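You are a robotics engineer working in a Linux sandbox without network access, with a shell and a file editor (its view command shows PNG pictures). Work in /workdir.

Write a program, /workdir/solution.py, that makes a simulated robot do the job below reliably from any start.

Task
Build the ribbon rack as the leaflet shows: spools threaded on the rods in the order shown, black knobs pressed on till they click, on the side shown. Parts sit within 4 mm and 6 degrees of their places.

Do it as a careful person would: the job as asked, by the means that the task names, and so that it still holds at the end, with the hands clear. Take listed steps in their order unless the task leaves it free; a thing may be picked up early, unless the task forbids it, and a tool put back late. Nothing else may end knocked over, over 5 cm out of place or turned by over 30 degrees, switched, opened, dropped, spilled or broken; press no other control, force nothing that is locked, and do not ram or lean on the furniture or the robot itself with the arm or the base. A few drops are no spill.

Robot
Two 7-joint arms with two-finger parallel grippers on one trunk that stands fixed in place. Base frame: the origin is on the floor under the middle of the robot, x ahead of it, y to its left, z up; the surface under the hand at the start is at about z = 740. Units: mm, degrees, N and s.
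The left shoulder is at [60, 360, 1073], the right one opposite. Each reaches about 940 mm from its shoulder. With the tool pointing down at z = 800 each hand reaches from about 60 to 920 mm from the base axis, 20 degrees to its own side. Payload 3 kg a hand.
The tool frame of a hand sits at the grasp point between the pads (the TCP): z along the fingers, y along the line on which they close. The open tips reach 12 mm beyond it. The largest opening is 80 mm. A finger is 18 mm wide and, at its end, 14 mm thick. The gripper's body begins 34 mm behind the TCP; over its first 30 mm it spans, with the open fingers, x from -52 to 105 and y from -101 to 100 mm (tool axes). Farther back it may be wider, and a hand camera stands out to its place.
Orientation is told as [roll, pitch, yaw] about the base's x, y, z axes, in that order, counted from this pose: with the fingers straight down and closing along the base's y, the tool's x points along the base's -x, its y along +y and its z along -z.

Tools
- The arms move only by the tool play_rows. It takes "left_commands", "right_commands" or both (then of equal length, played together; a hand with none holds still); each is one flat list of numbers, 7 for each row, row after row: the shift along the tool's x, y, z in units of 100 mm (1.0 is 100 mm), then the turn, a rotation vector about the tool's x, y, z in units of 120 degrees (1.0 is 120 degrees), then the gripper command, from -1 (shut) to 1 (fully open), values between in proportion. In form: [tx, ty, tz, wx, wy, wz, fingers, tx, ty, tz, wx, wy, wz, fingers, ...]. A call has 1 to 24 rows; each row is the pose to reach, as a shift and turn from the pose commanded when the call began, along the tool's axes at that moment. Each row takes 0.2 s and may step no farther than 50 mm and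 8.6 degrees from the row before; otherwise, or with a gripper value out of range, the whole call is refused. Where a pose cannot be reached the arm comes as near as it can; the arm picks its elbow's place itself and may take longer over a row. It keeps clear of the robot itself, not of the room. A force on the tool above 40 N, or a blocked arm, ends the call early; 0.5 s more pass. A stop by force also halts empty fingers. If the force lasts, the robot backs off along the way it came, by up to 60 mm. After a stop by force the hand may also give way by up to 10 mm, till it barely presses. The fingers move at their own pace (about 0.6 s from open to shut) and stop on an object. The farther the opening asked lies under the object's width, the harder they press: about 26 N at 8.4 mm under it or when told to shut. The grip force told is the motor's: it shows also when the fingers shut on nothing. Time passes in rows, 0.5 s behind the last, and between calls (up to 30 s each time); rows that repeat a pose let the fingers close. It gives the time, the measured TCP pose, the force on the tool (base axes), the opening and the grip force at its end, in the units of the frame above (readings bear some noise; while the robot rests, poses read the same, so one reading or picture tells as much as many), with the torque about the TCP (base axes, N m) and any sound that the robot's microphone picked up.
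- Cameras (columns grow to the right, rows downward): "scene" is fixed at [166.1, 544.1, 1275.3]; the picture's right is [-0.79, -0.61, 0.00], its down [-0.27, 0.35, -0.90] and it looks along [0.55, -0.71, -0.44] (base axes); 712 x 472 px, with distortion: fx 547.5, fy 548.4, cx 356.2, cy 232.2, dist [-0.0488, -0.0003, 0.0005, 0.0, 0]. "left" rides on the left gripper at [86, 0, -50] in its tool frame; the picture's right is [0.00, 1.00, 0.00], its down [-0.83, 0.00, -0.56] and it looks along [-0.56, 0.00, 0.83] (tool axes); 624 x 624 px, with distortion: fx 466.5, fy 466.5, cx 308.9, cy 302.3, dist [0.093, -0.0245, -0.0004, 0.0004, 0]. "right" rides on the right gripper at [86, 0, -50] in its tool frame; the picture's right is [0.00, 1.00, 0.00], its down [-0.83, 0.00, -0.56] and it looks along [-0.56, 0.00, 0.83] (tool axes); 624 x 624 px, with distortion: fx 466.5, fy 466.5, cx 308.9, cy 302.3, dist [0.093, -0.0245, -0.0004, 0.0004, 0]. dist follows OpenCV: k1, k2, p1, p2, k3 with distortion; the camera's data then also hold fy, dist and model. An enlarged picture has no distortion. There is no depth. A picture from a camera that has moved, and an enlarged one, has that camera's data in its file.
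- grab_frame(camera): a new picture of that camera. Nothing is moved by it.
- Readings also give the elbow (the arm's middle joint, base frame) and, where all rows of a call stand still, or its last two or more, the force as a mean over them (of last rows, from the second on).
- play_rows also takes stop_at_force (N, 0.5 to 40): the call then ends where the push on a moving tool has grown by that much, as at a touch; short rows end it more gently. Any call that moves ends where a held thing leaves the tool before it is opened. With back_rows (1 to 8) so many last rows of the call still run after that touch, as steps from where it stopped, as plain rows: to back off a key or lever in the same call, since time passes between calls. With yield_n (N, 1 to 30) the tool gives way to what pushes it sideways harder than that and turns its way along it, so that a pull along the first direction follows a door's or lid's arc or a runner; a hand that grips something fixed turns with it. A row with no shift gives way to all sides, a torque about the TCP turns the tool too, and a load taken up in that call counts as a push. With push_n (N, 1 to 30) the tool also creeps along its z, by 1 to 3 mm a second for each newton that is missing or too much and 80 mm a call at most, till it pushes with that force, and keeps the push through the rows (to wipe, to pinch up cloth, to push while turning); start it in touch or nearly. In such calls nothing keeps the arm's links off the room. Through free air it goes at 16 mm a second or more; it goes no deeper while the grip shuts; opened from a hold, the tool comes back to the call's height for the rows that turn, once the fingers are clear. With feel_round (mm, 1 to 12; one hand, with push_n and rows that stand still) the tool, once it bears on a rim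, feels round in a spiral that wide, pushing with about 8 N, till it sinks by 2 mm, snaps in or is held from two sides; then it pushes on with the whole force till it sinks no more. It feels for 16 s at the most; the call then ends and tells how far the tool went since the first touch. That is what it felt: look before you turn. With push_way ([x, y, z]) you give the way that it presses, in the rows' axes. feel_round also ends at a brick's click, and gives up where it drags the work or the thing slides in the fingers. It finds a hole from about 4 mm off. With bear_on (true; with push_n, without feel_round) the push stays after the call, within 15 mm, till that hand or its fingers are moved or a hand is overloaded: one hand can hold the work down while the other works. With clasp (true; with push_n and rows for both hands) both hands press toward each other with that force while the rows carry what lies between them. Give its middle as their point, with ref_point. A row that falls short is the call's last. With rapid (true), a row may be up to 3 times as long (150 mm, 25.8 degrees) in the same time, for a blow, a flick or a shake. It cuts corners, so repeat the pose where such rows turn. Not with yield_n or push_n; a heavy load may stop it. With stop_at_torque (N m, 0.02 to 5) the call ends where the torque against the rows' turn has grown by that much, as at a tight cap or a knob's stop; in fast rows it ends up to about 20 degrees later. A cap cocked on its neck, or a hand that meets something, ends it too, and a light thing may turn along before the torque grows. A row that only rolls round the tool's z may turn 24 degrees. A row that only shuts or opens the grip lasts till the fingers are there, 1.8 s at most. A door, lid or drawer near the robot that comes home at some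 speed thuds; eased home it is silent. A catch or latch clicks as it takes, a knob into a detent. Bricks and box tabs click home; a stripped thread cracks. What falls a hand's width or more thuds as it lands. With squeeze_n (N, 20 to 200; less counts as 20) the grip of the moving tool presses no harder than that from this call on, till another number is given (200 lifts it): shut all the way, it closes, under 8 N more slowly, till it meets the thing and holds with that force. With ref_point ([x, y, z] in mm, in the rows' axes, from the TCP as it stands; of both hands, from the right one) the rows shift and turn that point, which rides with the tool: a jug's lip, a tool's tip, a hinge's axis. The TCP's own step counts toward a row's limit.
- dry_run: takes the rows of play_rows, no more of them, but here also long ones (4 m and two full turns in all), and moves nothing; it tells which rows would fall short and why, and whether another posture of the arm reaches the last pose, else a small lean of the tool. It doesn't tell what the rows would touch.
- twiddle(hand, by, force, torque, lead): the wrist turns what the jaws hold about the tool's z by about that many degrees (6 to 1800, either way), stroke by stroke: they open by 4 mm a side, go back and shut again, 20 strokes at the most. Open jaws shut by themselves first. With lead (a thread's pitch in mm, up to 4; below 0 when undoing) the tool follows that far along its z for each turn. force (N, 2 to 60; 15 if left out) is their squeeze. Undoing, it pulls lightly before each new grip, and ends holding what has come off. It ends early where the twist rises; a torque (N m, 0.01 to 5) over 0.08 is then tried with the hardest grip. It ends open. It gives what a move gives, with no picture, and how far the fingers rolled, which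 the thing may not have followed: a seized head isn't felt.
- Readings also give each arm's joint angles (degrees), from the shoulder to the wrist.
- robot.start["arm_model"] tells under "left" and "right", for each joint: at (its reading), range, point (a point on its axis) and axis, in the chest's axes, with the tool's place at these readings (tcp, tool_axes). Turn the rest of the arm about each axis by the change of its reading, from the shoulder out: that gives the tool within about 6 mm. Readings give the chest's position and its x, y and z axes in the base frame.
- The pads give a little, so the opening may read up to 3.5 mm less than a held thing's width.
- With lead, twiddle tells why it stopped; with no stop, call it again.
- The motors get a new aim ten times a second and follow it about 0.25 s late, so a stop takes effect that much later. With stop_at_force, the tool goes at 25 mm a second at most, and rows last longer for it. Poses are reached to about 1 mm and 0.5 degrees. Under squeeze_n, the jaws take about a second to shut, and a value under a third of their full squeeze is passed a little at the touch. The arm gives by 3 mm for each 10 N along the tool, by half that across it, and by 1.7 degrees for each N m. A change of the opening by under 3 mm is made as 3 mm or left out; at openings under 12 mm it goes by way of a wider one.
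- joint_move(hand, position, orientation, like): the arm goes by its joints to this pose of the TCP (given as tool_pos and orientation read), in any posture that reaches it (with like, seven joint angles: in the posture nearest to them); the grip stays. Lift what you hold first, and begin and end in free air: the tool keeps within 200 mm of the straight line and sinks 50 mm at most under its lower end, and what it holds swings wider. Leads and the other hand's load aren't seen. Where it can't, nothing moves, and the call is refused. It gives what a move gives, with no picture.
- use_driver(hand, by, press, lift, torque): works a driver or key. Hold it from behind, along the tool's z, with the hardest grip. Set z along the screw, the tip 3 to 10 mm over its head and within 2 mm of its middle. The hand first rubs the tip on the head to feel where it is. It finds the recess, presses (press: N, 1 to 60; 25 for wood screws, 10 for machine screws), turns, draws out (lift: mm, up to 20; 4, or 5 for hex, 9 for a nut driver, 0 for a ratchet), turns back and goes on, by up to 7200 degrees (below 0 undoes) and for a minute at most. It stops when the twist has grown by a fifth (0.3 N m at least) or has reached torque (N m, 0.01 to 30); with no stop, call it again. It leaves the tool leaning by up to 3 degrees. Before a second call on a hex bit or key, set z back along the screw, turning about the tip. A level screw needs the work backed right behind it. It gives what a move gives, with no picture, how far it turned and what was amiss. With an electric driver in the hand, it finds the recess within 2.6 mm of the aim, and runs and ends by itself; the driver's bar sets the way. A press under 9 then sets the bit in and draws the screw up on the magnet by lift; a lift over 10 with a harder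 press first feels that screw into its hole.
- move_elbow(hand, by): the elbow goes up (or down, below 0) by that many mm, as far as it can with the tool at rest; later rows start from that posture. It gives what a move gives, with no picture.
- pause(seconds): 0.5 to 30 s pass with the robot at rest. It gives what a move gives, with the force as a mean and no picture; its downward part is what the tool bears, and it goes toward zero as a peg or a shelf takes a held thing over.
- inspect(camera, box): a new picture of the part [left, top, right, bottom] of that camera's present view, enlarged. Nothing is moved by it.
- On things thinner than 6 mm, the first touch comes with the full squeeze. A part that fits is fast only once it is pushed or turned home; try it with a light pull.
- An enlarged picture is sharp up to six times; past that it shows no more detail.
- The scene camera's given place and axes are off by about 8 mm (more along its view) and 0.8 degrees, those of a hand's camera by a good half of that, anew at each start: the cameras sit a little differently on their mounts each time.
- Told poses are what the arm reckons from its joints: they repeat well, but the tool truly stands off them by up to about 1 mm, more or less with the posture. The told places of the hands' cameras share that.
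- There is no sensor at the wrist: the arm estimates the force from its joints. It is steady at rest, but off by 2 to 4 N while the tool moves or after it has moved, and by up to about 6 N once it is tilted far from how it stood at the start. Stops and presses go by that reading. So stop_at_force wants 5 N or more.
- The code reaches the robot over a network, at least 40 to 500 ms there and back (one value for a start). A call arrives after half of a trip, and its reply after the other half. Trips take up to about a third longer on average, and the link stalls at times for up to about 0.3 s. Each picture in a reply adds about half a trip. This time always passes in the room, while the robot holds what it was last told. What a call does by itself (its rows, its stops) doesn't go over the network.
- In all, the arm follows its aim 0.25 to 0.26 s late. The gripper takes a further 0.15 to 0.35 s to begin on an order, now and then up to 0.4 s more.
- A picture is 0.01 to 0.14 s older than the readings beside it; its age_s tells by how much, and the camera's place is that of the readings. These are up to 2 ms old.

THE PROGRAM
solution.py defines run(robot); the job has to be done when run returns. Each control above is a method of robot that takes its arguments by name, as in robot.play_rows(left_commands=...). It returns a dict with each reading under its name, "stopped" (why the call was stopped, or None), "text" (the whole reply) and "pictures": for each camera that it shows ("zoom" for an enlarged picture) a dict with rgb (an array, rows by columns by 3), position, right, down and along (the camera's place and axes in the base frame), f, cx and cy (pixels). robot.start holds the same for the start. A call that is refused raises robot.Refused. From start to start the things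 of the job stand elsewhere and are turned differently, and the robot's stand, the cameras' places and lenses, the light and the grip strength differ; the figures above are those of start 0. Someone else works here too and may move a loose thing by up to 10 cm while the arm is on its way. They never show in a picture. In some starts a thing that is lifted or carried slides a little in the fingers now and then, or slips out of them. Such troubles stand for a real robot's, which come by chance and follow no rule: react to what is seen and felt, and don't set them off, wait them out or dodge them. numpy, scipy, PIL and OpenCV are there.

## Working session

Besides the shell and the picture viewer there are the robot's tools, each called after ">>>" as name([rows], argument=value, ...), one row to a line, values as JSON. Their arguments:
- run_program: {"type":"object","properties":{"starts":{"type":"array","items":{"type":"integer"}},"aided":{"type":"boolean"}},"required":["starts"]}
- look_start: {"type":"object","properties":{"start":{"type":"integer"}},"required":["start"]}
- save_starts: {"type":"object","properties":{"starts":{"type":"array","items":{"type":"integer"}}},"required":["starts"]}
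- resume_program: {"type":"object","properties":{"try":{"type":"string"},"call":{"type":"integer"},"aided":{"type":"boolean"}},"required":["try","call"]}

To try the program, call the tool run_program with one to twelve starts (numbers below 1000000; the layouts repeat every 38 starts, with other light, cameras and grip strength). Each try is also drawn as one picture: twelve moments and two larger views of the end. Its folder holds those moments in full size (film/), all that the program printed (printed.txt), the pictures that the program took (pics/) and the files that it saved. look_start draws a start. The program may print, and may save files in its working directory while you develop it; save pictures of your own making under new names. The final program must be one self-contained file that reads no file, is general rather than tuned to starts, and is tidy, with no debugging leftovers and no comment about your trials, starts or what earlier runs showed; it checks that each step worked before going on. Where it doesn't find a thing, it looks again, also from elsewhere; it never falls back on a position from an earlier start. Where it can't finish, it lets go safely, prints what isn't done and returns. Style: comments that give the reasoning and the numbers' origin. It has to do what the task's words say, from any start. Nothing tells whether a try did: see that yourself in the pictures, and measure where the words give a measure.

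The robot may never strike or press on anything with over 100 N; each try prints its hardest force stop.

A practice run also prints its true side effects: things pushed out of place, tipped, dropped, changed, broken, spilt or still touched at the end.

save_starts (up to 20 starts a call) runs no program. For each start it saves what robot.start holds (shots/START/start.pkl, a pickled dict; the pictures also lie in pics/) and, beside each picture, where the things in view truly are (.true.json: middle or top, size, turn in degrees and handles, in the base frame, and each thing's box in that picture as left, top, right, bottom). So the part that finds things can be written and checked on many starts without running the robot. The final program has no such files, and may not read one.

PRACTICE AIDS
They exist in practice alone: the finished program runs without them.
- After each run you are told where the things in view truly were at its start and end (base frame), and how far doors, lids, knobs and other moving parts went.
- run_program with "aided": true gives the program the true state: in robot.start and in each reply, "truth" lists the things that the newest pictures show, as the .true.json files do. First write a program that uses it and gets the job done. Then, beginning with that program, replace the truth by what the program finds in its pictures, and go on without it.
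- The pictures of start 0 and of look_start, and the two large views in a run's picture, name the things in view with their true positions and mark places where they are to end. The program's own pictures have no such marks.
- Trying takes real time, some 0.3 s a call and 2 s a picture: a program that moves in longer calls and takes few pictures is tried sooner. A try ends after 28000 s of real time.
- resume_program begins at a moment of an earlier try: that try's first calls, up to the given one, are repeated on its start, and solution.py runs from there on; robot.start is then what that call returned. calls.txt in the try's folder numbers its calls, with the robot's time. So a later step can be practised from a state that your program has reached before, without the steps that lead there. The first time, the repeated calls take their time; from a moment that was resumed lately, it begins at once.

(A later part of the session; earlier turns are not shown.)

```bash
cd /workdir; cat > tab.py <<'E'
import json,pickle,collections
import numpy as np
allt=collections.defaultdict(list)
for s in range(40):
    th={}
    for c in ['scene','left','right']:
        for t in json.load(open(f'shots/{s}/pics/000_{c}.true.json'))['things']:
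            th[(t['name'],tuple(t['centre']))]=t
    st=pickle.load(open(f'shots/{s}/start.pkl','rb'))
    print(s,'L',st['left_tool_pos'],st['left_orientation'],'R',st['right_tool_pos'],st['right_orientation'],len(th), 'chest',st['chest position'])
    for k,t in th.items():
        allt[t['name']].append((s,t['centre'],t['yaw'],t['tilt'],t['size']))
for n,l in allt.items():
    print(n,len(l),l[0][4])
    print('   ',' '.join(f"{s}:({c[0]:.0f},{c[1]:.0f},{c[2]:.0f}|{y:.0f}"+(f"|T{t})" if t else ')') for s,c,y,t,z in l))
E
python3 tab.py
```

```text
0 L [405.8, 62.1, 1058.0] [0.0, 0.0, 0.0] R [577.8, -394.2, 1097.3] [0.0, 0.0, 0.0] 16 chest [-0.1, -0.1, 1072.9]
1 L [481.2, 205.2, 1077.2] [0.0, 0.1, 0.0] R [557.3, -306.0, 1003.0] [0.0, 0.0, 0.0] 16 chest [0.1, -0.0, 1073.3]
2 L [505.8, 164.2, 1018.1] [0.0, 0.0, 0.0] R [527.5, -264.9, 1078.1] [0.0, 0.0, 0.0] 16 chest [-0.1, 0.2, 1073.1]
3 L [544.8, 179.1, 995.3] [0.0, 0.0, 0.0] R [571.4, -293.6, 1026.4] [0.0, 0.0, -0.1] 16 chest [0.0, -0.1, 1072.8]
4 L [541.3, 232.2, 1062.6] [0.0, 0.0, 0.0] R [626.9, -296.4, 1054.2] [0.0, 0.0, 0.0] 16 chest [0.1, -0.1, 1073.1]
5 L [567.2, 246.9, 1059.6] [0.0, 0.0, -0.1] R [493.8, -209.8, 1069.7] [0.0, 0.0, -0.1] 16 chest [0.1, -0.1, 1072.9]
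6 L [584.3, 220.3, 1003.8] [0.0, -0.1, -0.1] R [654.9, -195.7, 1043.5] [0.0, 0.0, -0.1] 16 chest [-0.0, -0.1, 1073.0]
7 L [561.0, 291.7, 991.7] [0.0, 0.0, 0.0] R [489.1, -209.5, 1025.9] [0.0, 0.0, -0.1] 16 chest [0.0, 0.0, 1072.9]
8 L [441.7, 283.3, 997.9] [0.0, 0.0, 0.0] R [573.3, -238.3, 1076.7] [0.0, 0.0, 0.0] 16 chest [-0.2, -0.0, 1072.9]
9 L [620.4, 276.1, 1072.8] [0.0, 0.0, -0.1] R [605.6, -183.3, 1036.6] [0.0, 0.0, -0.1] 16 chest [-0.1, 0.1, 1072.9]
10 L [593.7, 346.0, 1061.5] [0.0, -0.1, 0.0] R [514.0, -220.2, 1062.8] [0.0, 0.0, -0.1] 16 chest [-0.1, 0.1, 1072.9]
11 L [536.2, 216.8, 994.7] [0.0, 0.0, 0.0] R [618.3, -208.6, 1019.0] [-0.1, 0.1, 0.2] 16 chest [-0.0, 0.1, 1073.0]
12 L [580.7, 336.5, 1076.9] [0.0, 0.0, 0.0] R [513.1, -242.7, 1083.3] [0.0, -0.1, 0.1] 16 chest [-0.1, -0.1, 1072.9]
13 L [600.2, 316.4, 998.6] [0.0, 0.0, -0.1] R [557.2, -155.0, 1018.2] [0.0, 0.1, -0.2] 16 chest [0.1, -0.1, 1073.1]
14 L [634.0, 187.2, 1021.2] [0.0, 0.0, -0.2] R [466.7, -292.5, 1076.6] [0.0, 0.0, 0.0] 16 chest [-0.1, -0.1, 1073.2]
15 L [558.4, 310.9, 1039.9] [0.0, 0.0, 0.0] R [588.1, -197.2, 1075.2] [0.0, 0.0, 0.0] 16 chest [0.1, -0.1, 1073.0]
16 L [586.7, 159.0, 1011.4] [0.0, 0.0, 0.0] R [479.3, -237.6, 1081.3] [0.0, 0.0, -0.1] 16 chest [0.0, 0.2, 1073.0]
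17 L [536.9, 331.6, 1011.6] [0.0, 0.0, -0.1] R [526.4, -179.2, 1066.6] [0.0, -0.1, 0.0] 16 chest [0.1, -0.1, 1072.8]
18 L [626.4, 131.0, 991.5] [0.0, 0.0, -0.1] R [474.5, -234.5, 1073.2] [0.0, 0.1, 0.0] 16 chest [-0.1, 0.1, 1072.8]
19 L [543.1, 249.2, 1006.7] [0.0, 0.0, 0.0] R [537.9, -125.8, 1087.4] [0.0, 0.0, -0.1] 16 chest [-0.1, -0.2, 1073.0]
20 L [479.9, 246.8, 1061.9] [0.0, 0.0, 0.0] R [630.0, -210.3, 1015.1] [0.0, -0.1, 0.0] 16 chest [0.0, 0.2, 1072.9]
21 L [619.3, 192.0, 1086.2] [0.0, 0.1, 0.0] R [613.4, -327.2, 1062.1] [0.0, 0.0, 0.0] 16 chest [0.1, -0.1, 1072.9]
22 L [549.8, 210.2, 1012.6] [0.0, 0.0, 0.0] R [484.9, -180.5, 1011.2] [0.0, 0.1, -0.1] 16 chest [-0.2, 0.1, 1072.9]
23 L [528.1, 219.4, 1096.8] [0.0, 0.0, -0.1] R [603.4, -236.2, 1046.1] [0.0, 0.0, -0.1] 16 chest [-0.0, 0.1, 1073.2]
24 L [539.1, 269.4, 1083.9] [0.0, 0.0, 0.0] R [493.9, -209.3, 1036.6] [0.0, 0.0, 0.0] 16 chest [0.1, 0.1, 1073.1]
25 L [567.2, 224.4, 1073.0] [0.0, 0.0, 0.0] R [474.5, -198.3, 1028.3] [0.0, 0.0, 0.0] 16 chest [0.2, -0.1, 1073.0]
26 L [562.0, 171.3, 1060.5] [0.0, 0.0, 0.0] R [518.9, -194.0, 1069.8] [0.0, 0.0, 0.0] 16 chest [0.1, 0.0, 1073.0]
27 L [605.1, 334.4, 1008.8] [0.0, 0.0, 0.0] R [559.9, -151.6, 998.2] [0.0, 0.0, 0.0] 16 chest [0.0, -0.0, 1073.0]
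28 L [633.5, 232.4, 1013.9] [0.0, 0.0, 0.1] R [511.1, -296.4, 1064.1] [0.0, 0.0, 0.0] 16 chest [0.1, -0.0, 1072.9]
29 L [564.9, 168.3, 1017.2] [0.0, 0.0, 0.0] R [524.5, -247.5, 1053.5] [0.0, 0.0, -0.1] 16 chest [0.1, -0.1, 1073.1]
30 L [523.7, 298.8, 1067.0] [0.0, -0.1, -0.3] R [482.7, -240.1, 1096.7] [0.0, 0.0, 0.0] 16 chest [0.0, -0.0, 1073.1]
31 L [646.5, 223.1, 1025.3] [0.0, 0.0, -0.1] R [497.4, -304.6, 1073.6] [0.0, 0.0, 0.0] 16 chest [-0.1, 0.1, 1073.1]
32 L [577.9, 159.9, 1000.3] [0.0, 0.0, 0.0] R [543.4, -411.8, 1052.3] [0.0, -0.1, 0.0] 16 chest [0.1, 0.1, 1073.0]
33 L [528.1, 208.7, 998.4] [0.0, 0.0, 0.0] R [519.8, -319.4, 1022.4] [-0.1, 0.2, 0.1] 16 chest [-0.2, 0.0, 1073.0]
34 L [573.3, 239.7, 1028.3] [0.0, 0.0, 0.0] R [551.1, -309.6, 1062.0] [0.0, 0.0, 0.0] 16 chest [0.2, 0.0, 1072.9]
35 L [614.7, 210.8, 1095.9] [0.0, 0.0, -0.1] R [568.5, -205.4, 994.1] [0.1, -0.1, 0.0] 16 chest [-0.1, 0.1, 1073.1]
36 L [621.7, 171.5, 1041.2] [0.0, 0.0, 0.0] R [579.8, -259.2, 1022.8] [0.0, 0.0, 0.0] 16 chest [-0.1, 0.0, 1073.0]
37 L [406.8, 57.8, 1070.0] [-0.2, 0.0, 0.1] R [466.7, -256.4, 996.6] [0.0, 0.0, -0.1] 16 chest [0.0, 0.1, 1072.9]
38 L [647.0, 174.1, 1005.2] [0.0, 0.0, -0.2] R [579.5, -375.5, 1056.7] [0.0, 0.1, 0.0] 16 chest [0.0, -0.2, 1073.1]
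39 L [507.2, 186.3, 1076.5] [0.0, 0.0, -0.1] R [505.0, -264.3, 1015.0] [0.0, 0.0, 0.0] 16 chest [-0.2, 0.1, 1073.2]
ribbon rack base 40 [170.0, 204.0, 18.0]
    0:(759,-122,758|97) 1:(732,-31,758|-90) 2:(765,-43,758|-89) 3:(770,-90,758|-90) 4:(770,-90,758|-90) 5:(774,-35,758|-89) 6:(720,10,758|-90) 7:(725,13,758|-90) 8:(766,56,758|-89) 9:(744,61,758|93) 10:(770,10,758|-90) 11:(723,2,758|-90) 12:(767,13,758|8) 13:(779,27,758|-94) 14:(714,-142,758|-90) 15:(724,5,758|-90) 16:(718,-39,758|-88) 17:(759,51,758|-91) 18:(770,-90,758|-90) 19:(770,60,758|-90) 20:(770,60,758|-90) 21:(818,-27,758|-178) 22:(729,15,758|-91) 23:(770,-40,758|-90) 24:(770,10,758|-90) 25:(770,-40,758|-90) 26:(814,-50,758|-1) 27:(768,55,758|-91) 28:(765,-97,758|-89) 29:(765,-36,758|-91) 30:(750,34,758|-84) 31:(720,-90,758|-90) 32:(710,-132,758|-89) 33:(720,-90,758|-90) 34:(721,-92,758|-89) 35:(784,-4,758|82) 36:(713,-44,758|-89) 37:(720,-140,758|-90) 38:(759,-122,758|97) 39:(732,-31,758|-90)
notched rack side 80 [12.0, 180.0, 125.0]
    0:(795,-2,811|-90) 0:(795,-278,811|-90) 1:(756,107,811|-90) 1:(758,-169,811|-90) 2:(788,95,811|-89) 2:(792,-181,811|-89) 3:(795,48,811|-90) 3:(795,-228,811|-90) 4:(795,48,811|-90) 4:(795,-228,811|-90) 5:(797,104,811|-89) 5:(801,-172,811|-89) 6:(745,148,811|-90) 6:(745,-128,811|-90) 7:(750,151,811|-90) 7:(749,-125,811|-90) 8:(789,194,811|-89) 8:(793,-82,811|-89) 9:(790,206,811|-89) 9:(796,-70,811|-89) 10:(795,148,811|-90) 10:(795,-128,811|-90) 11:(749,140,811|-90) 11:(748,-136,811|-90) 12:(745,148,811|-90) 12:(745,-128,811|-90) 13:(756,145,811|-91) 13:(750,-131,811|-91) 14:(738,-4,811|-90) 14:(739,-280,811|-90) 15:(750,143,811|-90) 15:(749,-133,811|-90) 16:(738,100,811|-88) 16:(747,-176,811|-88) 17:(787,189,811|-91) 17:(781,-87,811|-91) 18:(795,48,811|-90) 18:(795,-228,811|-90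) 19:(795,198,811|-90) 19:(795,-78,811|-90) 20:(795,198,811|-90) 20:(795,-78,811|-90) 21:(795,98,811|-90) 21:(795,-178,811|-90) 22:(757,152,811|-91) 22:(751,-124,811|-91) 23:(795,98,811|-90) 23:(795,-178,811|-90) 24:(795,148,811|-90) 24:(795,-128,811|-90) 25:(795,98,811|-90) 25:(795,-178,811|-90) 26:(795,98,811|-90) 26:(795,-178,811|-90) 27:(795,192,811|-91) 27:(791,-84,811|-91) 28:(788,41,811|-89) 28:(792,-235,811|-89) 29:(792,102,811|-91) 29:(789,-174,811|-91) 30:(745,148,811|-90) 30:(745,-128,811|-90) 31:(745,48,811|-90) 31:(745,-228,811|-90) 32:(732,6,811|-89) 32:(738,-270,811|-89) 33:(745,48,811|-90) 33:(745,-228,811|-90) 34:(743,47,811|-89) 34:(748,-229,811|-89) 35:(795,148,811|-90) 35:(795,-128,811|-90) 36:(736,94,811|-89) 36:(741,-182,811|-89) 37:(745,-2,811|-90) 37:(745,-278,811|-90) 38:(795,-2,811|-90) 38:(795,-278,811|-90) 39:(756,107,811|-90) 39:(758,-169,811|-90)
cross rail 80 [160.0, 12.0, 20.0]
    0:(800,50,759|-2) 0:(800,-330,759|2) 1:(761,159,759|-2) 1:(763,-221,759|2) 2:(793,147,759|-1) 2:(797,-233,759|3) 3:(800,100,759|-2) 3:(835,-290,759|177) 4:(813,87,759|10) 4:(800,-280,759|2) 5:(802,156,759|-1) 5:(807,-224,759|3) 6:(639,183,759|1) 6:(750,-180,759|2) 7:(755,203,759|-2) 7:(754,-177,759|2) 8:(793,246,759|-1) 8:(799,-134,759|3) 9:(695,244,759|179) 9:(737,-110,759|171) 10:(800,200,759|-2) 10:(800,-180,759|2) 11:(754,192,759|-2) 11:(753,-188,759|2) 12:(750,200,759|-2) 12:(750,-180,759|2) 13:(762,197,759|-3) 13:(720,-176,759|-173) 14:(781,45,759|-5) 14:(660,-339,759|-175) 15:(755,195,759|-2) 15:(753,-185,759|2) 16:(638,137,759|7) 16:(785,-226,759|177) 17:(667,223,759|-5) 17:(785,-139,759|1) 18:(604,63,759|7) 18:(719,-282,759|170) 19:(800,250,759|-2) 19:(800,-130,759|2) 20:(800,250,759|-2) 20:(795,-142,759|5) 21:(800,150,759|-2) 21:(658,-219,759|-171) 22:(763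,204,759|-3) 22:(755,-176,759|1) 23:(604,176,759|62) 23:(800,-230,759|2) 24:(800,200,759|-2) 24:(800,-180,759|2) 25:(800,150,759|-2) 25:(800,-230,759|2) 26:(800,150,759|-2) 26:(800,-230,759|2) 27:(835,239,759|178) 27:(795,-136,759|1) 28:(720,75,759|-179) 28:(797,-287,759|3) 29:(797,154,759|-3) 29:(793,-226,759|1) 30:(680,259,759|-11) 30:(750,-180,759|2) 31:(750,100,759|-2) 31:(750,-280,759|2) 32:(736,58,759|-1) 32:(744,-321,759|3) 33:(790,122,759|37) 33:(770,-263,759|-1) 34:(747,99,759|-1) 34:(719,-270,759|-179) 35:(800,200,759|-2) 35:(800,-180,759|2) 36:(740,146,759|-1) 36:(746,-234,759|3) 37:(750,50,759|-2) 37:(672,-334,759|1) 38:(800,50,759|-2) 38:(800,-330,759|2) 39:(761,159,759|-2) 39:(763,-221,759|2)
ribbon rod 80 [24.0, 24.0, 146.0]
    0:(615,-30,822|-90) 0:(615,-250,822|-90) 1:(576,78,822|-90) 1:(578,-142,822|-90) 2:(609,65,822|-89) 2:(611,-155,822|-89) 3:(615,20,822|-90) 3:(615,-200,822|-90) 4:(615,20,822|-90) 4:(615,-200,822|-90) 5:(618,73,822|-89) 5:(621,-147,822|-89) 6:(565,120,822|-90) 6:(565,-100,822|-90) 7:(570,123,822|-90) 7:(569,-97,822|-90) 8:(609,163,822|-89) 8:(613,-57,822|-89) 9:(610,174,822|-89) 9:(615,-46,822|-89) 10:(615,120,822|-90) 10:(615,-100,822|-90) 11:(569,113,822|-90) 11:(568,-107,822|-90) 12:(565,120,822|-90) 12:(565,-100,822|-90) 13:(575,120,822|-91) 13:(571,-100,822|-91) 14:(558,-33,822|-90) 14:(559,-253,822|-90) 15:(570,116,822|-90) 15:(569,-104,822|-90) 16:(559,66,822|-88) 16:(566,-154,822|-88) 17:(607,165,822|-91) 17:(602,-55,822|-91) 18:(615,20,822|-90) 18:(615,-200,822|-90) 19:(615,170,822|-90) 19:(615,-50,822|-90) 20:(615,170,822|-90) 20:(615,-50,822|-90) 21:(615,70,822|-90) 21:(615,-150,822|-90) 22:(576,128,822|-91) 22:(571,-92,822|-91) 23:(615,70,822|-90) 23:(615,-150,822|-90) 24:(615,120,822|-90) 24:(615,-100,822|-90) 25:(615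,70,822|-90) 25:(615,-150,822|-90) 26:(615,70,822|-90) 26:(615,-150,822|-90) 27:(615,167,822|-91) 27:(612,-53,822|-91) 28:(609,11,822|-89) 28:(611,-209,822|-89) 29:(611,76,822|-91) 29:(609,-144,822|-91) 30:(565,120,822|-90) 30:(565,-100,822|-90) 31:(565,20,822|-90) 31:(565,-200,822|-90) 32:(553,-26,822|-89) 32:(558,-246,822|-89) 33:(565,20,822|-90) 33:(565,-200,822|-90) 34:(564,16,822|-89) 34:(568,-204,822|-89) 35:(615,120,822|-90) 35:(615,-100,822|-90) 36:(556,63,822|-89) 36:(560,-157,822|-89) 37:(565,-30,822|-90) 37:(565,-250,822|-90) 38:(615,-30,822|-90) 38:(615,-250,822|-90) 39:(576,78,822|-90) 39:(578,-142,822|-90)
small red ribbon spool 40 [56.0, 56.0, 20.0]
    0:(721,-493,759|163) 1:(726,-289,759|-90) 2:(760,-301,759|-89) 3:(762,-348,759|-90) 4:(777,-351,759|-15) 5:(738,-296,759|67) 6:(742,-249,759|-22) 7:(704,-241,759|-139) 8:(762,-203,759|-89) 9:(781,-197,759|2) 10:(762,-248,759|-90) 11:(714,-256,759|-90) 12:(712,-248,759|-90) 13:(715,-251,759|-91) 14:(634,-405,759|94) 15:(703,-242,759|155) 16:(690,-350,759|-117) 17:(745,-206,759|-91) 18:(762,-348,759|-90) 19:(762,-198,759|-90) 20:(762,-198,759|-90) 21:(762,-298,759|-90) 22:(715,-243,759|-91) 23:(773,-288,759|-114) 24:(762,-248,759|-90) 25:(762,-298,759|-90) 26:(762,-298,759|-90) 27:(748,-192,759|-85) 28:(862,-441,759|-115) 29:(755,-294,759|-91) 30:(784,-331,759|-77) 31:(694,-350,759|-75) 32:(708,-390,759|-89) 33:(712,-348,759|-90) 34:(730,-354,759|-92) 35:(762,-248,759|-90) 36:(710,-303,759|-89) 37:(712,-398,759|-90) 38:(721,-493,759|163) 39:(726,-289,759|-90)
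small orange ribbon spool 40 [56.0, 56.0, 20.0]
    0:(551,91,757|91|T15) 1:(537,215,759|-114) 2:(715,222,759|9) 3:(574,186,759|-93) 4:(551,43,757|-101|T15) 5:(763,223,759|-89) 6:(491,217,755|-170|T12) 7:(717,271,759|-90) 8:(753,313,759|-89) 9:(668,299,759|-1) 10:(536,150,755|106|T10) 11:(523,215,759|-85) 12:(712,268,759|-90) 13:(725,265,759|-91) 14:(628,109,759|73) 15:(718,263,759|-90) 16:(520,206,759|67) 17:(757,310,759|-91) 18:(585,210,759|-39) 19:(586,301,759|26) 20:(762,318,759|-90) 21:(762,218,759|-90) 22:(726,273,759|-91) 23:(762,218,759|-90) 24:(577,212,759|-113) 25:(624,170,759|-158) 26:(762,218,759|-90) 27:(805,315,759|-163) 28:(556,113,759|-92) 29:(760,222,759|-91) 30:(532,64,759|-174) 31:(712,168,759|-90) 32:(696,126,759|-89) 33:(496,66,756|-103|T13) 34:(708,166,759|-89) 35:(737,280,759|-89) 36:(701,213,759|-89) 37:(506,58,758|-97|T18) 38:(551,91,757|91|T15) 39:(537,215,759|-114)
small yellow ribbon spool 40 [56.0, 56.0, 20.0]
    0:(654,-353,759|-94) 1:(596,-247,759|-28) 2:(633,-276,759|94) 3:(621,-351,759|-36) 4:(624,-394,759|51) 5:(634,-317,759|65) 6:(598,-170,759|14) 7:(589,-248,759|28) 8:(665,-191,759|-89) 9:(643,-218,759|18) 10:(683,-241,759|75) 11:(576,-235,759|98) 12:(615,-218,759|165) 13:(618,-236,759|-91) 14:(577,-491,759|-142) 15:(579,-342,759|-172) 16:(602,-236,759|124) 17:(648,-191,759|-91) 18:(630,-363,759|44) 19:(646,-161,759|10) 20:(661,-198,759|-33) 21:(645,-312,759|117) 22:(594,-186,759|-96) 23:(665,-285,759|-90) 24:(634,-233,759|110) 25:(643,-359,759|-112) 26:(652,-242,759|-79) 27:(628,-142,759|-166) 28:(624,-331,759|90) 29:(627,-253,759|83) 30:(586,-338,759|28) 31:(615,-335,759|-90) 32:(611,-379,759|-89) 33:(579,-265,759|162) 34:(638,-334,759|-90) 35:(674,-245,759|62) 36:(573,-321,759|76) 37:(591,-459,759|35) 38:(654,-353,759|-94) 39:(596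,-247,759|-28)
small green ribbon spool 40 [56.0, 56.0, 20.0]
    0:(655,59,759|-24) 1:(509,86,756|-39|T14) 2:(610,184,759|49) 3:(545,-2,756|173|T13) 4:(770,174,759|170) 5:(572,194,759|-75) 6:(615,255,759|-90) 7:(505,145,757|-82|T15) 8:(629,271,759|54) 9:(584,326,759|16) 10:(598,294,759|64) 11:(646,274,759|-50) 12:(548,252,759|171) 13:(516,199,758|131|T17) 14:(530,135,759|-172) 15:(609,184,759|92) 16:(716,206,759|10) 17:(576,296,759|122) 18:(665,155,759|-90) 19:(543,212,756|98|T12) 20:(545,197,756|26|T13) 21:(604,202,759|30) 22:(558,263,759|120) 23:(546,20,756|-171|T13) 24:(710,261,759|127) 25:(549,67,757|29|T14) 26:(630,227,759|-154) 27:(598,348,759|96) 28:(641,147,759|5) 29:(560,164,759|-101) 30:(514,209,759|31) 31:(570,125,759|-118) 32:(530,87,759|164) 33:(618,130,759|-13) 34:(598,107,759|-156) 35:(547,224,756|69|T13) 36:(593,150,759|178) 37:(528,153,759|38) 38:(655,59,759|-24) 39:(509,85,756|-39|T14)
small teal ribbon spool 40 [56.0, 56.0, 20.0]
    0:(856,-398,759|-90) 1:(820,-289,759|-90) 2:(854,-300,759|-89) 3:(639,-443,759|-167) 4:(856,-348,759|-90) 5:(821,-288,759|-96) 6:(589,-314,759|-1) 7:(810,-245,759|-90) 8:(856,-201,759|-89) 9:(860,-189,759|-89) 10:(856,-248,759|-90) 11:(808,-256,759|-90) 12:(806,-248,759|-90) 13:(787,-263,759|-91) 14:(800,-400,759|-90) 15:(809,-253,759|-90) 16:(812,-294,759|-88) 17:(839,-209,759|-91) 18:(856,-348,759|-90) 19:(856,-198,759|-90) 20:(864,-228,759|106) 21:(856,-298,759|-90) 22:(809,-245,759|-91) 23:(856,-298,759|-90) 24:(844,-256,759|88) 25:(875,-286,759|96) 26:(856,-298,759|-90) 27:(850,-205,759|-91) 28:(854,-354,759|-89) 29:(849,-295,759|-91) 30:(806,-248,759|-90) 31:(825,-341,759|-79) 32:(802,-388,759|-89) 33:(800,-326,759|-67) 34:(811,-348,759|-89) 35:(856,-248,759|-90) 36:(804,-301,759|-89) 37:(806,-398,759|-90) 38:(856,-398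,759|-90) 39:(820,-289,759|-90)
small blue ribbon spool 40 [56.0, 56.0, 20.0]
    0:(856,118,759|-90) 1:(816,227,759|-90) 2:(848,216,759|-89) 3:(856,168,759|-90) 4:(856,168,759|-90) 5:(857,224,759|-89) 6:(806,268,759|-90) 7:(811,271,759|-90) 8:(847,315,759|-89) 9:(859,304,759|144) 10:(836,271,759|-173) 11:(734,257,759|-104) 12:(806,268,759|-90) 13:(819,263,759|-91) 14:(799,116,759|-90) 15:(791,267,759|-178) 16:(795,222,759|-88) 17:(851,307,759|-91) 18:(870,124,759|1) 19:(821,312,759|-61) 20:(856,318,759|-90) 21:(856,218,759|-90) 22:(820,271,759|-91) 23:(856,218,759|-90) 24:(856,268,759|-90) 25:(856,218,759|-90) 26:(856,218,759|-90) 27:(586,234,759|40) 28:(858,114,759|-78) 29:(854,221,759|-91) 30:(806,268,759|-90) 31:(824,187,759|-177) 32:(790,128,759|-89) 33:(515,166,759|-55) 34:(802,168,759|-89) 35:(856,268,759|-90) 36:(795,215,759|-89) 37:(719,135,759|-107) 38:(856,118,759|-90) 39:(817,227,759|-90)
small purple ribbon spool 40 [56.0, 56.0, 20.0]
    0:(636,-494,759|74) 1:(684,-371,759|-90) 2:(650,-360,759|175) 3:(720,-430,759|-90) 4:(666,-296,759|48) 5:(728,-375,759|-89) 6:(670,-330,759|-90) 7:(674,-327,759|-90) 8:(682,-275,759|-21) 9:(726,-274,759|-89) 10:(684,-341,759|5) 11:(672,-338,759|-90) 12:(670,-330,759|-90) 13:(622,-333,759|-29) 14:(664,-482,759|-90) 15:(588,-189,759|-175) 16:(603,-392,759|-75) 17:(701,-287,759|-91) 18:(661,-448,759|94) 19:(647,-263,759|111) 20:(760,-290,759|92) 21:(646,-400,759|94) 22:(623,-316,759|-24) 23:(720,-380,759|-90) 24:(657,-333,759|47) 25:(720,-380,759|-90) 26:(720,-380,759|-90) 27:(633,-282,759|145) 28:(719,-438,759|-89) 29:(631,-389,759|104) 30:(690,-342,759|11) 31:(636,-435,759|-55) 32:(639,-470,759|74) 33:(620,-429,759|-57) 34:(667,-444,759|65) 35:(685,-341,759|-1) 36:(669,-385,759|-89) 37:(680,-496,759|167) 38:(636,-494,759|74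) 39:(684,-372,759|-90)
small pink ribbon spool 40 [56.0, 56.0, 20.0]
    0:(600,177,759|119) 1:(604,322,759|92) 2:(620,286,759|92) 3:(764,206,759|-92) 4:(654,240,759|163) 5:(637,300,759|-11) 6:(558,350,759|38) 7:(583,328,759|30) 8:(649,391,759|-18) 9:(621,449,758|158|T17) 10:(741,314,759|-77) 11:(585,359,759|10) 12:(688,357,759|-5) 13:(692,356,759|180) 14:(663,198,759|-90) 15:(620,326,759|59) 16:(589,292,759|-180) 17:(609,391,759|90) 18:(676,237,759|-74) 19:(720,400,759|-90) 20:(611,394,759|1) 21:(685,292,759|103) 22:(686,356,759|-91) 23:(720,300,759|-90) 24:(659,351,759|105) 25:(634,256,759|173) 26:(687,307,759|85) 27:(682,393,759|119) 28:(734,223,759|7) 29:(648,270,759|-140) 30:(604,341,759|71) 31:(670,250,759|-90) 32:(556,227,759|173) 33:(609,241,759|95) 34:(603,250,759|63) 35:(720,350,759|-90) 36:(584,278,759|-157) 37:(630,201,759|172) 38:(600,177,759|119) 39:(604,322,759|92)
small white ribbon spool 40 [56.0, 56.0, 20.0]
    0:(815,-480,759|-90) 1:(779,-371,759|-90) 2:(738,-389,759|124) 3:(849,-437,759|153) 4:(815,-430,759|-90) 5:(823,-374,759|-89) 6:(765,-330,759|-90) 7:(769,-327,759|-90) 8:(797,-289,759|-167) 9:(821,-271,759|-89) 10:(784,-347,759|79) 11:(767,-338,759|-90) 12:(765,-330,759|-90) 13:(792,-335,759|-7) 14:(759,-482,759|-90) 15:(768,-335,759|-90) 16:(772,-392,759|94) 17:(796,-290,759|-91) 18:(845,-431,759|-178) 19:(861,-286,759|-177) 20:(637,-115,759|94) 21:(815,-380,759|-90) 22:(797,-335,759|3) 23:(852,-390,759|-6) 24:(815,-330,759|-90) 25:(857,-372,759|144) 26:(815,-380,759|-90) 27:(808,-286,759|-91) 28:(624,-436,759|-148) 29:(788,-388,759|17) 30:(609,-221,759|47) 31:(783,-439,759|21) 32:(810,-472,759|151) 33:(819,-428,759|27) 34:(772,-431,759|-89) 35:(845,-335,759|-107) 36:(764,-384,759|-89) 37:(773,-473,759|9) 38:(815,-480,759|-90) 39:(779,-371,759|-90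)
```

>>> look_start(start=12)

```text
t: 0.0
left_tool_pos: [580.7, 336.5, 1076.9]
left_orientation: [0.0, 0.0, 0.0]
left_force: [0.0, 0.0, 0.0]
left_wrist_torque: [0.0, 0.0, 0.0]
left_finger_gap: 80.0
left_grasp_force: 0.0
left_joint angles: [2.8, -4.7, -0.3, 123.2, 0.0, 61.5, 2.6]
left_elbow: [116.2, 358.0, 1395.1]
right_tool_pos: [513.1, -242.7, 1083.3]
right_orientation: [0.0, -0.1, 0.1]
right_force: [0.0, 0.0, 0.0]
right_wrist_torque: [0.0, 0.0, 0.0]
right_finger_gap: 80.0
right_grasp_force: 0.1
right_joint angles: [6.7, -14.3, 7.4, 132.4, 2.0, 61.7, 12.8]
right_elbow: [60.0, -349.1, 1398.9]
chest position: [-0.1, -0.1, 1072.9]
chest axes: [[1.0, -0.0004, 0.0], [0.0004, 1.0, 0.0], [0.0, 0.0, 1.0]]
pictures: runs/003_start12/pics/000_scene.png, runs/003_start12/pics/000_right.png, runs/003_start12/pics/000_left.png
```

```bash
cd /workdir; cat > solution.py <<'E'
import numpy as np
from PIL import Image
def run(robot):
    def save(r,name):
        for k,p in r['pictures'].items():
            Image.fromarray(np.asarray(p['rgb']).astype(np.uint8)).save(f'{name}_{k}.png')
            print(name,k,{a:b for a,b in p.items() if a!='rgb'}, p['rgb'].shape)
    print(robot.start.get('truth'))
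    print([m for m in dir(robot)])
    r=robot.inspect(camera='scene',box=[385,20,712,260]); save(r,'a'); print(r['text'])
    r=robot.inspect(camera='scene',box=[410,45,560,145]); save(r,'b')
    r=robot.inspect(camera='scene',box=[530,50,680,150]); save(r,'c')
    r=robot.inspect(camera='scene',box=[390,125,540,235]); save(r,'d')
    r=robot.inspect(camera='scene',box=[520,140,670,260]); save(r,'e')
    r=robot.inspect(camera='scene',box=[180,170,480,370]); save(r,'f')
E
```

```text
(no output)
```

>>> run_program(starts=[2], aided=true)

```text
start 2: the program ran to its end; ended at 3 s after 6 calls; force stops 0; side effects: none; picture: runs/004_start2/film.png
truly, at the start (base frame, mm): ribbon rack base middle [765.0, -43.0, 758.0], turned -89.0 degrees; notched rack side middle [788.0, 95.0, 811.0], turned -89.0 degrees; cross rail middle [793.0, 147.0, 759.0], turned -1.0 degrees; ribbon rod middle [609.0, 65.0, 822.0], turned -89.0 degrees; small red ribbon spool middle [760.0, -301.0, 759.0], turned -89.0 degrees; small orange ribbon spool middle [715.0, 222.0, 759.0], turned 9.0 degrees; small yellow ribbon spool middle [633.0, -276.0, 759.0], turned 94.0 degrees; small green ribbon spool middle [610.0, 184.0, 759.0], turned 49.0 degrees; small teal ribbon spool middle [854.0, -300.0, 759.0], turned -89.0 degrees; notched rack side middle [792.0, -181.0, 811.0], turned -89.0 degrees; cross rail middle [797.0, -233.0, 759.0], turned 3.0 degrees; ribbon rod middle [611.0, -155.0, 822.0], turned -89.0 degrees; small blue ribbon spool middle [848.0, 216.0, 759.0], turned -89.0 degrees; small purple ribbon spool middle [650.0, -360.0, 759.0], turned 175.0 degrees; small pink ribbon spool middle [620.0, 286.0, 759.0], turned 92.0 degrees;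 small white ribbon spool middle [738.0, -389.0, 759.0], turned 124.0 degrees
truly, at the end (base frame, mm): ribbon rack base middle [765.0, -43.0, 758.0], turned -89.0 degrees; notched rack side middle [788.0, 95.0, 811.0], turned -89.0 degrees; cross rail middle [793.0, 147.0, 759.0], turned -1.0 degrees; ribbon rod middle [609.0, 65.0, 822.0], turned -89.0 degrees; small red ribbon spool middle [760.0, -301.0, 759.0], turned -89.0 degrees; small orange ribbon spool middle [715.0, 222.0, 759.0], turned 9.0 degrees; small yellow ribbon spool middle [633.0, -276.0, 759.0], turned 94.0 degrees; small green ribbon spool middle [610.0, 184.0, 759.0], turned 49.0 degrees; small teal ribbon spool middle [854.0, -300.0, 759.0], turned -89.0 degrees; notched rack side middle [792.0, -181.0, 811.0], turned -89.0 degrees; cross rail middle [797.0, -233.0, 759.0], turned 3.0 degrees; ribbon rod middle [611.0, -155.0, 822.0], turned -89.0 degrees; small blue ribbon spool middle [848.0, 216.0, 759.0], turned -89.0 degrees; small purple ribbon spool middle [650.0, -360.0, 759.0], turned 175.0 degrees; small pink ribbon spool middle [620.0, 286.0, 759.0], turned 92.0 degrees; small white ribbon spool middle [738.0, -389.0, 759.0], turned 124.0 degrees
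ool', 'centre': [650.0, -360.0, 759.0], 'size': [56.0, 56.0, 20.0], 'yaw': 175.0, 'tilt': 0, 'foot_top_z': [749.0, 769.0]}, {'name': 'small pink ribbon spool', 'centre': [620.0, 286.0, 759.0], 'size': [56.0, 56.0, 20.0], 'yaw': 92.0, 'tilt': 0, 'foot_top_z': [749.0, 769.0]}, {'name': 'small white ribbon spool', 'centre': [738.0, -389.0, 759.0], 'size': [56.0, 56.0, 20.0], 'yaw': 124.0, 'tilt': 0, 'foot_top_z': [749.0, 769.0]}]
['Refused', '__class__', '__copy__', '__deepcopy__', '__delattr__', '__dict__', '__dir__', '__doc__', '__eq__', '__firstlineno__', '__format__', '__ge__', '__getattr__', '__getattribute__', '__getstate__', '__gt__', '__hash__', '__init__', '__init_subclass__', '__le__', '__lt__', '__module__', '__ne__', '__new__', '__reduce__', '__reduce_ex__', '__repr__', '__setattr__', '__sizeof__', '__static_attributes__', '__str__', '__subclasshook__', '__weakref__', '_answer', '_n', 'start']
a zoom {'position': array([ 136.6, -669.8, 1170.3]), 'right': array([ 0.6611, -0.7503,  0.    ]), 'down': array([-0.2607, -0.2297, -0.9377]), 'along': array([ 0.7036,  0.6199, -0.3475]), 'f': 1126.3, 'cx': -4.2, 'cy': 420.2, 'age_s': 0.03} (475, 712, 3)
1.93 times; it has an f, cx and cy of its own
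b zoom {'position': array([ 136.6, -669.8, 1170.3]), 'right': array([ 0.6611, -0.7503,  0.    ]), 'down': array([-0.2607, -0.2297, -0.9377]), 'along': array([ 0.7036,  0.6199, -0.3475]), 'f': 2719.2, 'cx': -250.0, 'cy': 881.1, 'age_s': 0.037} (475, 712, 3)
c zoom {'position': array([ 136.6, -669.8, 1170.3]), 'right': array([ 0.6611, -0.7503,  0.    ]), 'down': array([-0.2607, -0.2297, -0.9377]), 'along': array([ 0.7036,  0.6199, -0.3475]), 'f': 2663.1, 'cx': -797.5, 'cy': 849.9, 'age_s': 0.038} (475, 712, 3)
d zoom {'position': array([ 136.6, -669.8, 1170.3]), 'right': array([ 0.6611, -0.7503,  0.    ]), 'down': array([-0.2607, -0.2297, -0.9377]), 'along': array([ 0.7036,  0.6199, -0.3475]), 'f': 2505.5, 'cx': -114.1, 'cy': 462.7, 'age_s': 0.031} (475, 712, 3)
e zoom {'position': array([ 136.6, -669.8, 1170.3]), 'right': array([ 0.6611, -0.7503,  0.    ]), 'down': array([-0.2607, -0.2297, -0.9377]), 'along': array([ 0.7036,  0.6199, -0.3475]), 'f': 2275.0, 'cx': -586.5, 'cy': 365.1, 'age_s': 0.019} (475, 712, 3)
f zoom {'position': array([ 136.6, -669.8, 1170.3]), 'right': array([ 0.6611, -0.7503,  0.    ]), 'down': array([-0.2607, -0.2297, -0.9377]), 'along': array([ 0.7036,  0.6199, -0.3475]), 'f': 1376.1, 'cx': 418.4, 'cy': 147.6, 'age_s': 0.046} (475, 712, 3)
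```

```bash
cd /workdir; ls -R runs | head -60; cat runs/004_start2/calls.txt; python3 -c "
from PIL import Image
W=Image.new('RGB',(712*2,475*3))
for i,n in enumerate('abcdef'):
    W.paste(Image.open(f'runs/004_start2/{n}_zoom.png'),((i%2)*712,(i//2)*475))
W.save('v/a.png')
"
```

```text
runs:
003_start12
004_start2

runs/003_start12:
pics

runs/003_start12/pics:
000_left.json
000_left.png
000_right.json
000_right.png
000_scene.json
000_scene.png

runs/004_start2:
a_zoom.png
b_zoom.png
c_zoom.png
calls.txt
d_zoom.png
e_zoom.png
f_zoom.png
film
film.png
pics
printed.txt
solution.py

runs/004_start2/film:
00_0s.png
01_0s.png
02_0s.png
03_0s.png
04_0s.png
05_0s.png
06_3s.png
07_3s.png
08_3s.png
09_3s.png
10_3s.png
11_3s.png

runs/004_start2/pics:
000_left.json
000_left.png
000_right.json
000_right.png
000_scene.json
000_scene.png
001_zoom.json
001_zoom.png
002_zoom.json
002_zoom.png
003_zoom.json
003_zoom.png
004_zoom.json
004_zoom.png
005_zoom.json
005_zoom.png
1 0.2 s inspect
2 0.8 s inspect
3 1.4 s inspect
4 2.0 s inspect
5 2.6 s inspect
6 3.2 s inspect
```

View /workdir/v/a.png

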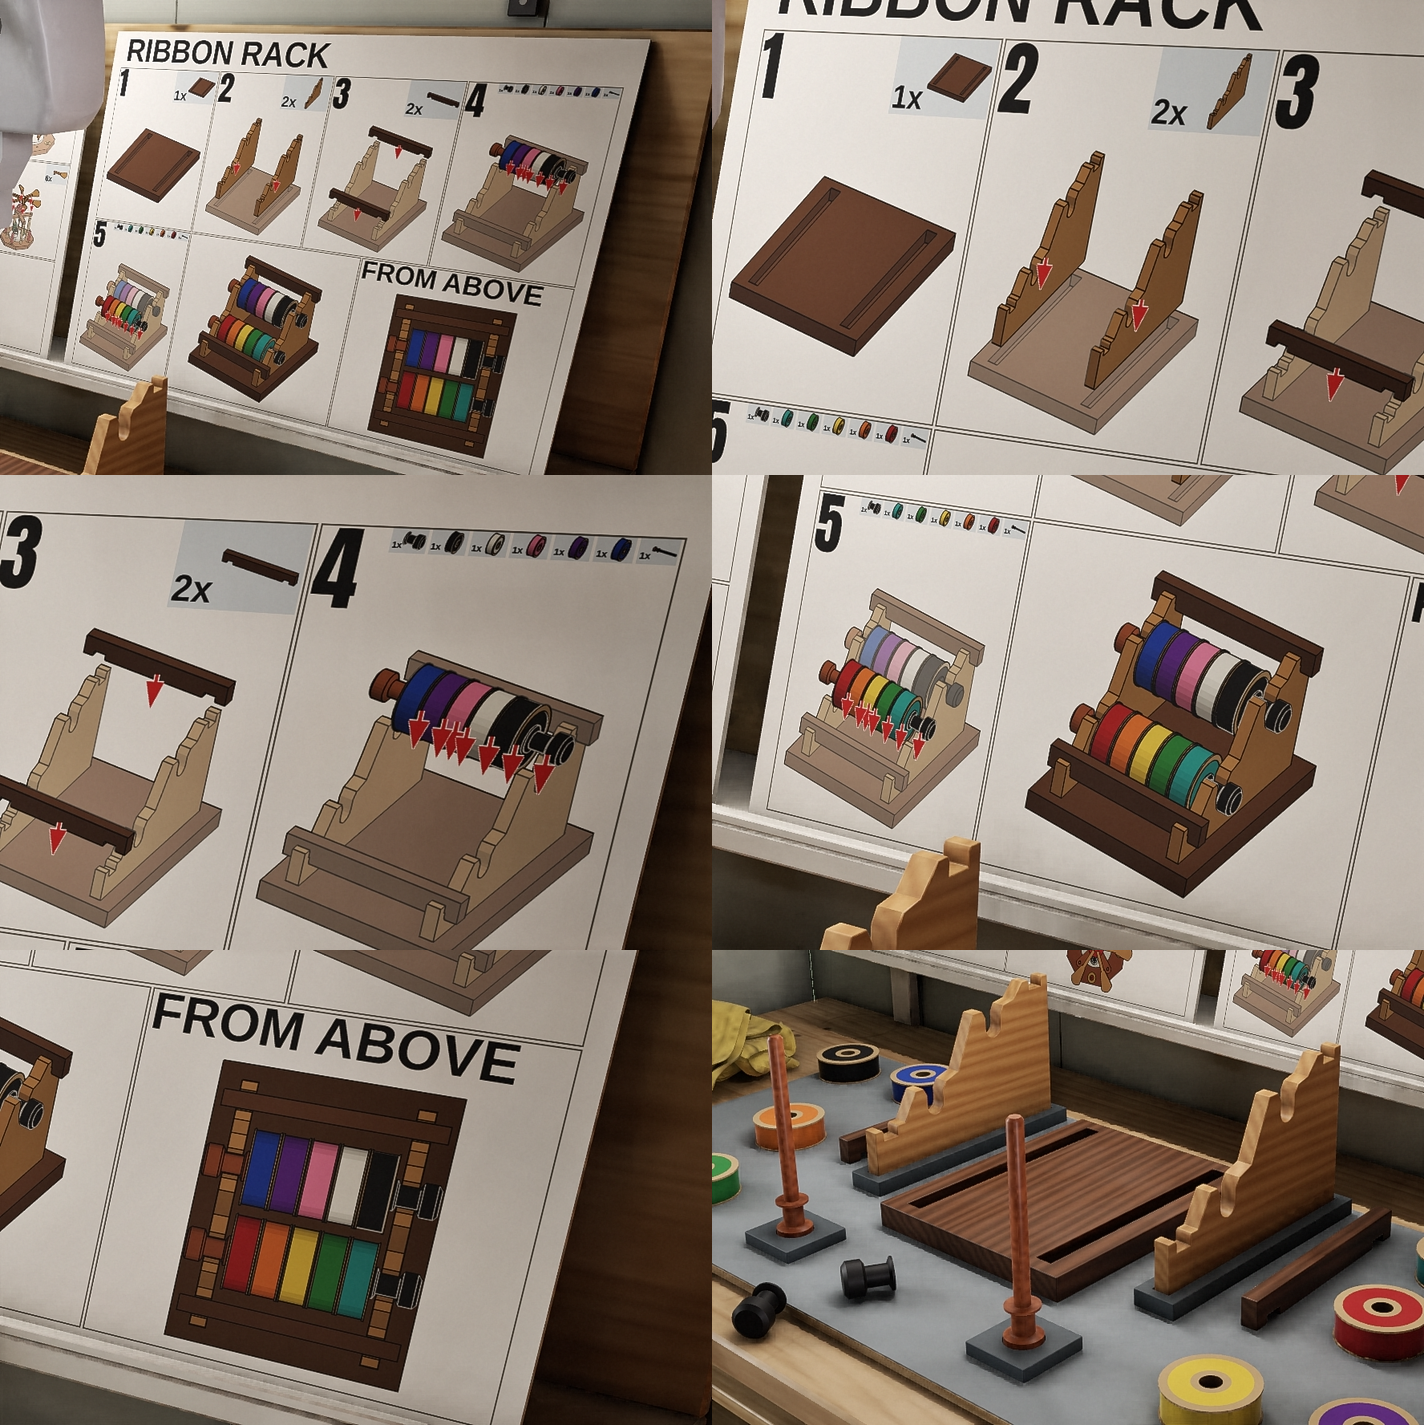

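View /workdir/runs/004_start2/film.png

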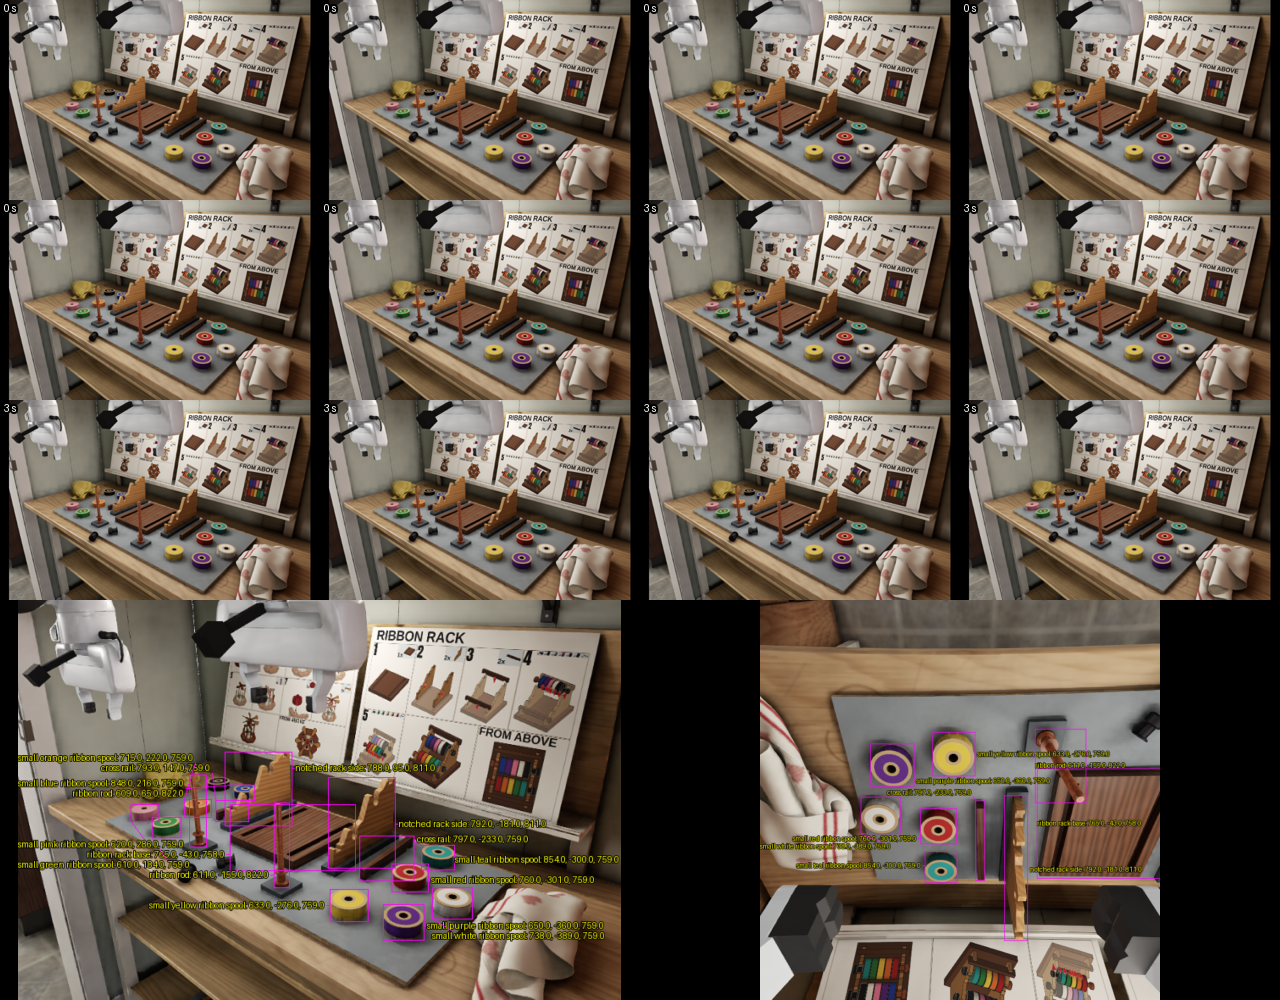

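```bash
cd /workdir; python3 -c "
from PIL import Image, ImageDraw
for g in range(0,4):
    W=Image.new('RGB',(712*3,472*3))
    for i in range(9):
        s=6+g*9+i
        if s>39: continue
        im=Image.open(f'shots/{s}/pics/000_scene.png').convert('RGB'); ImageDraw.Draw(im).text((5,5),str(s),fill=(255,0,0),font_size=24)
        W.paste(im,((i%3)*712,(i//3)*472))
    W.save(f'v/sc{g}.png')
"
```

```text
(no output)
```

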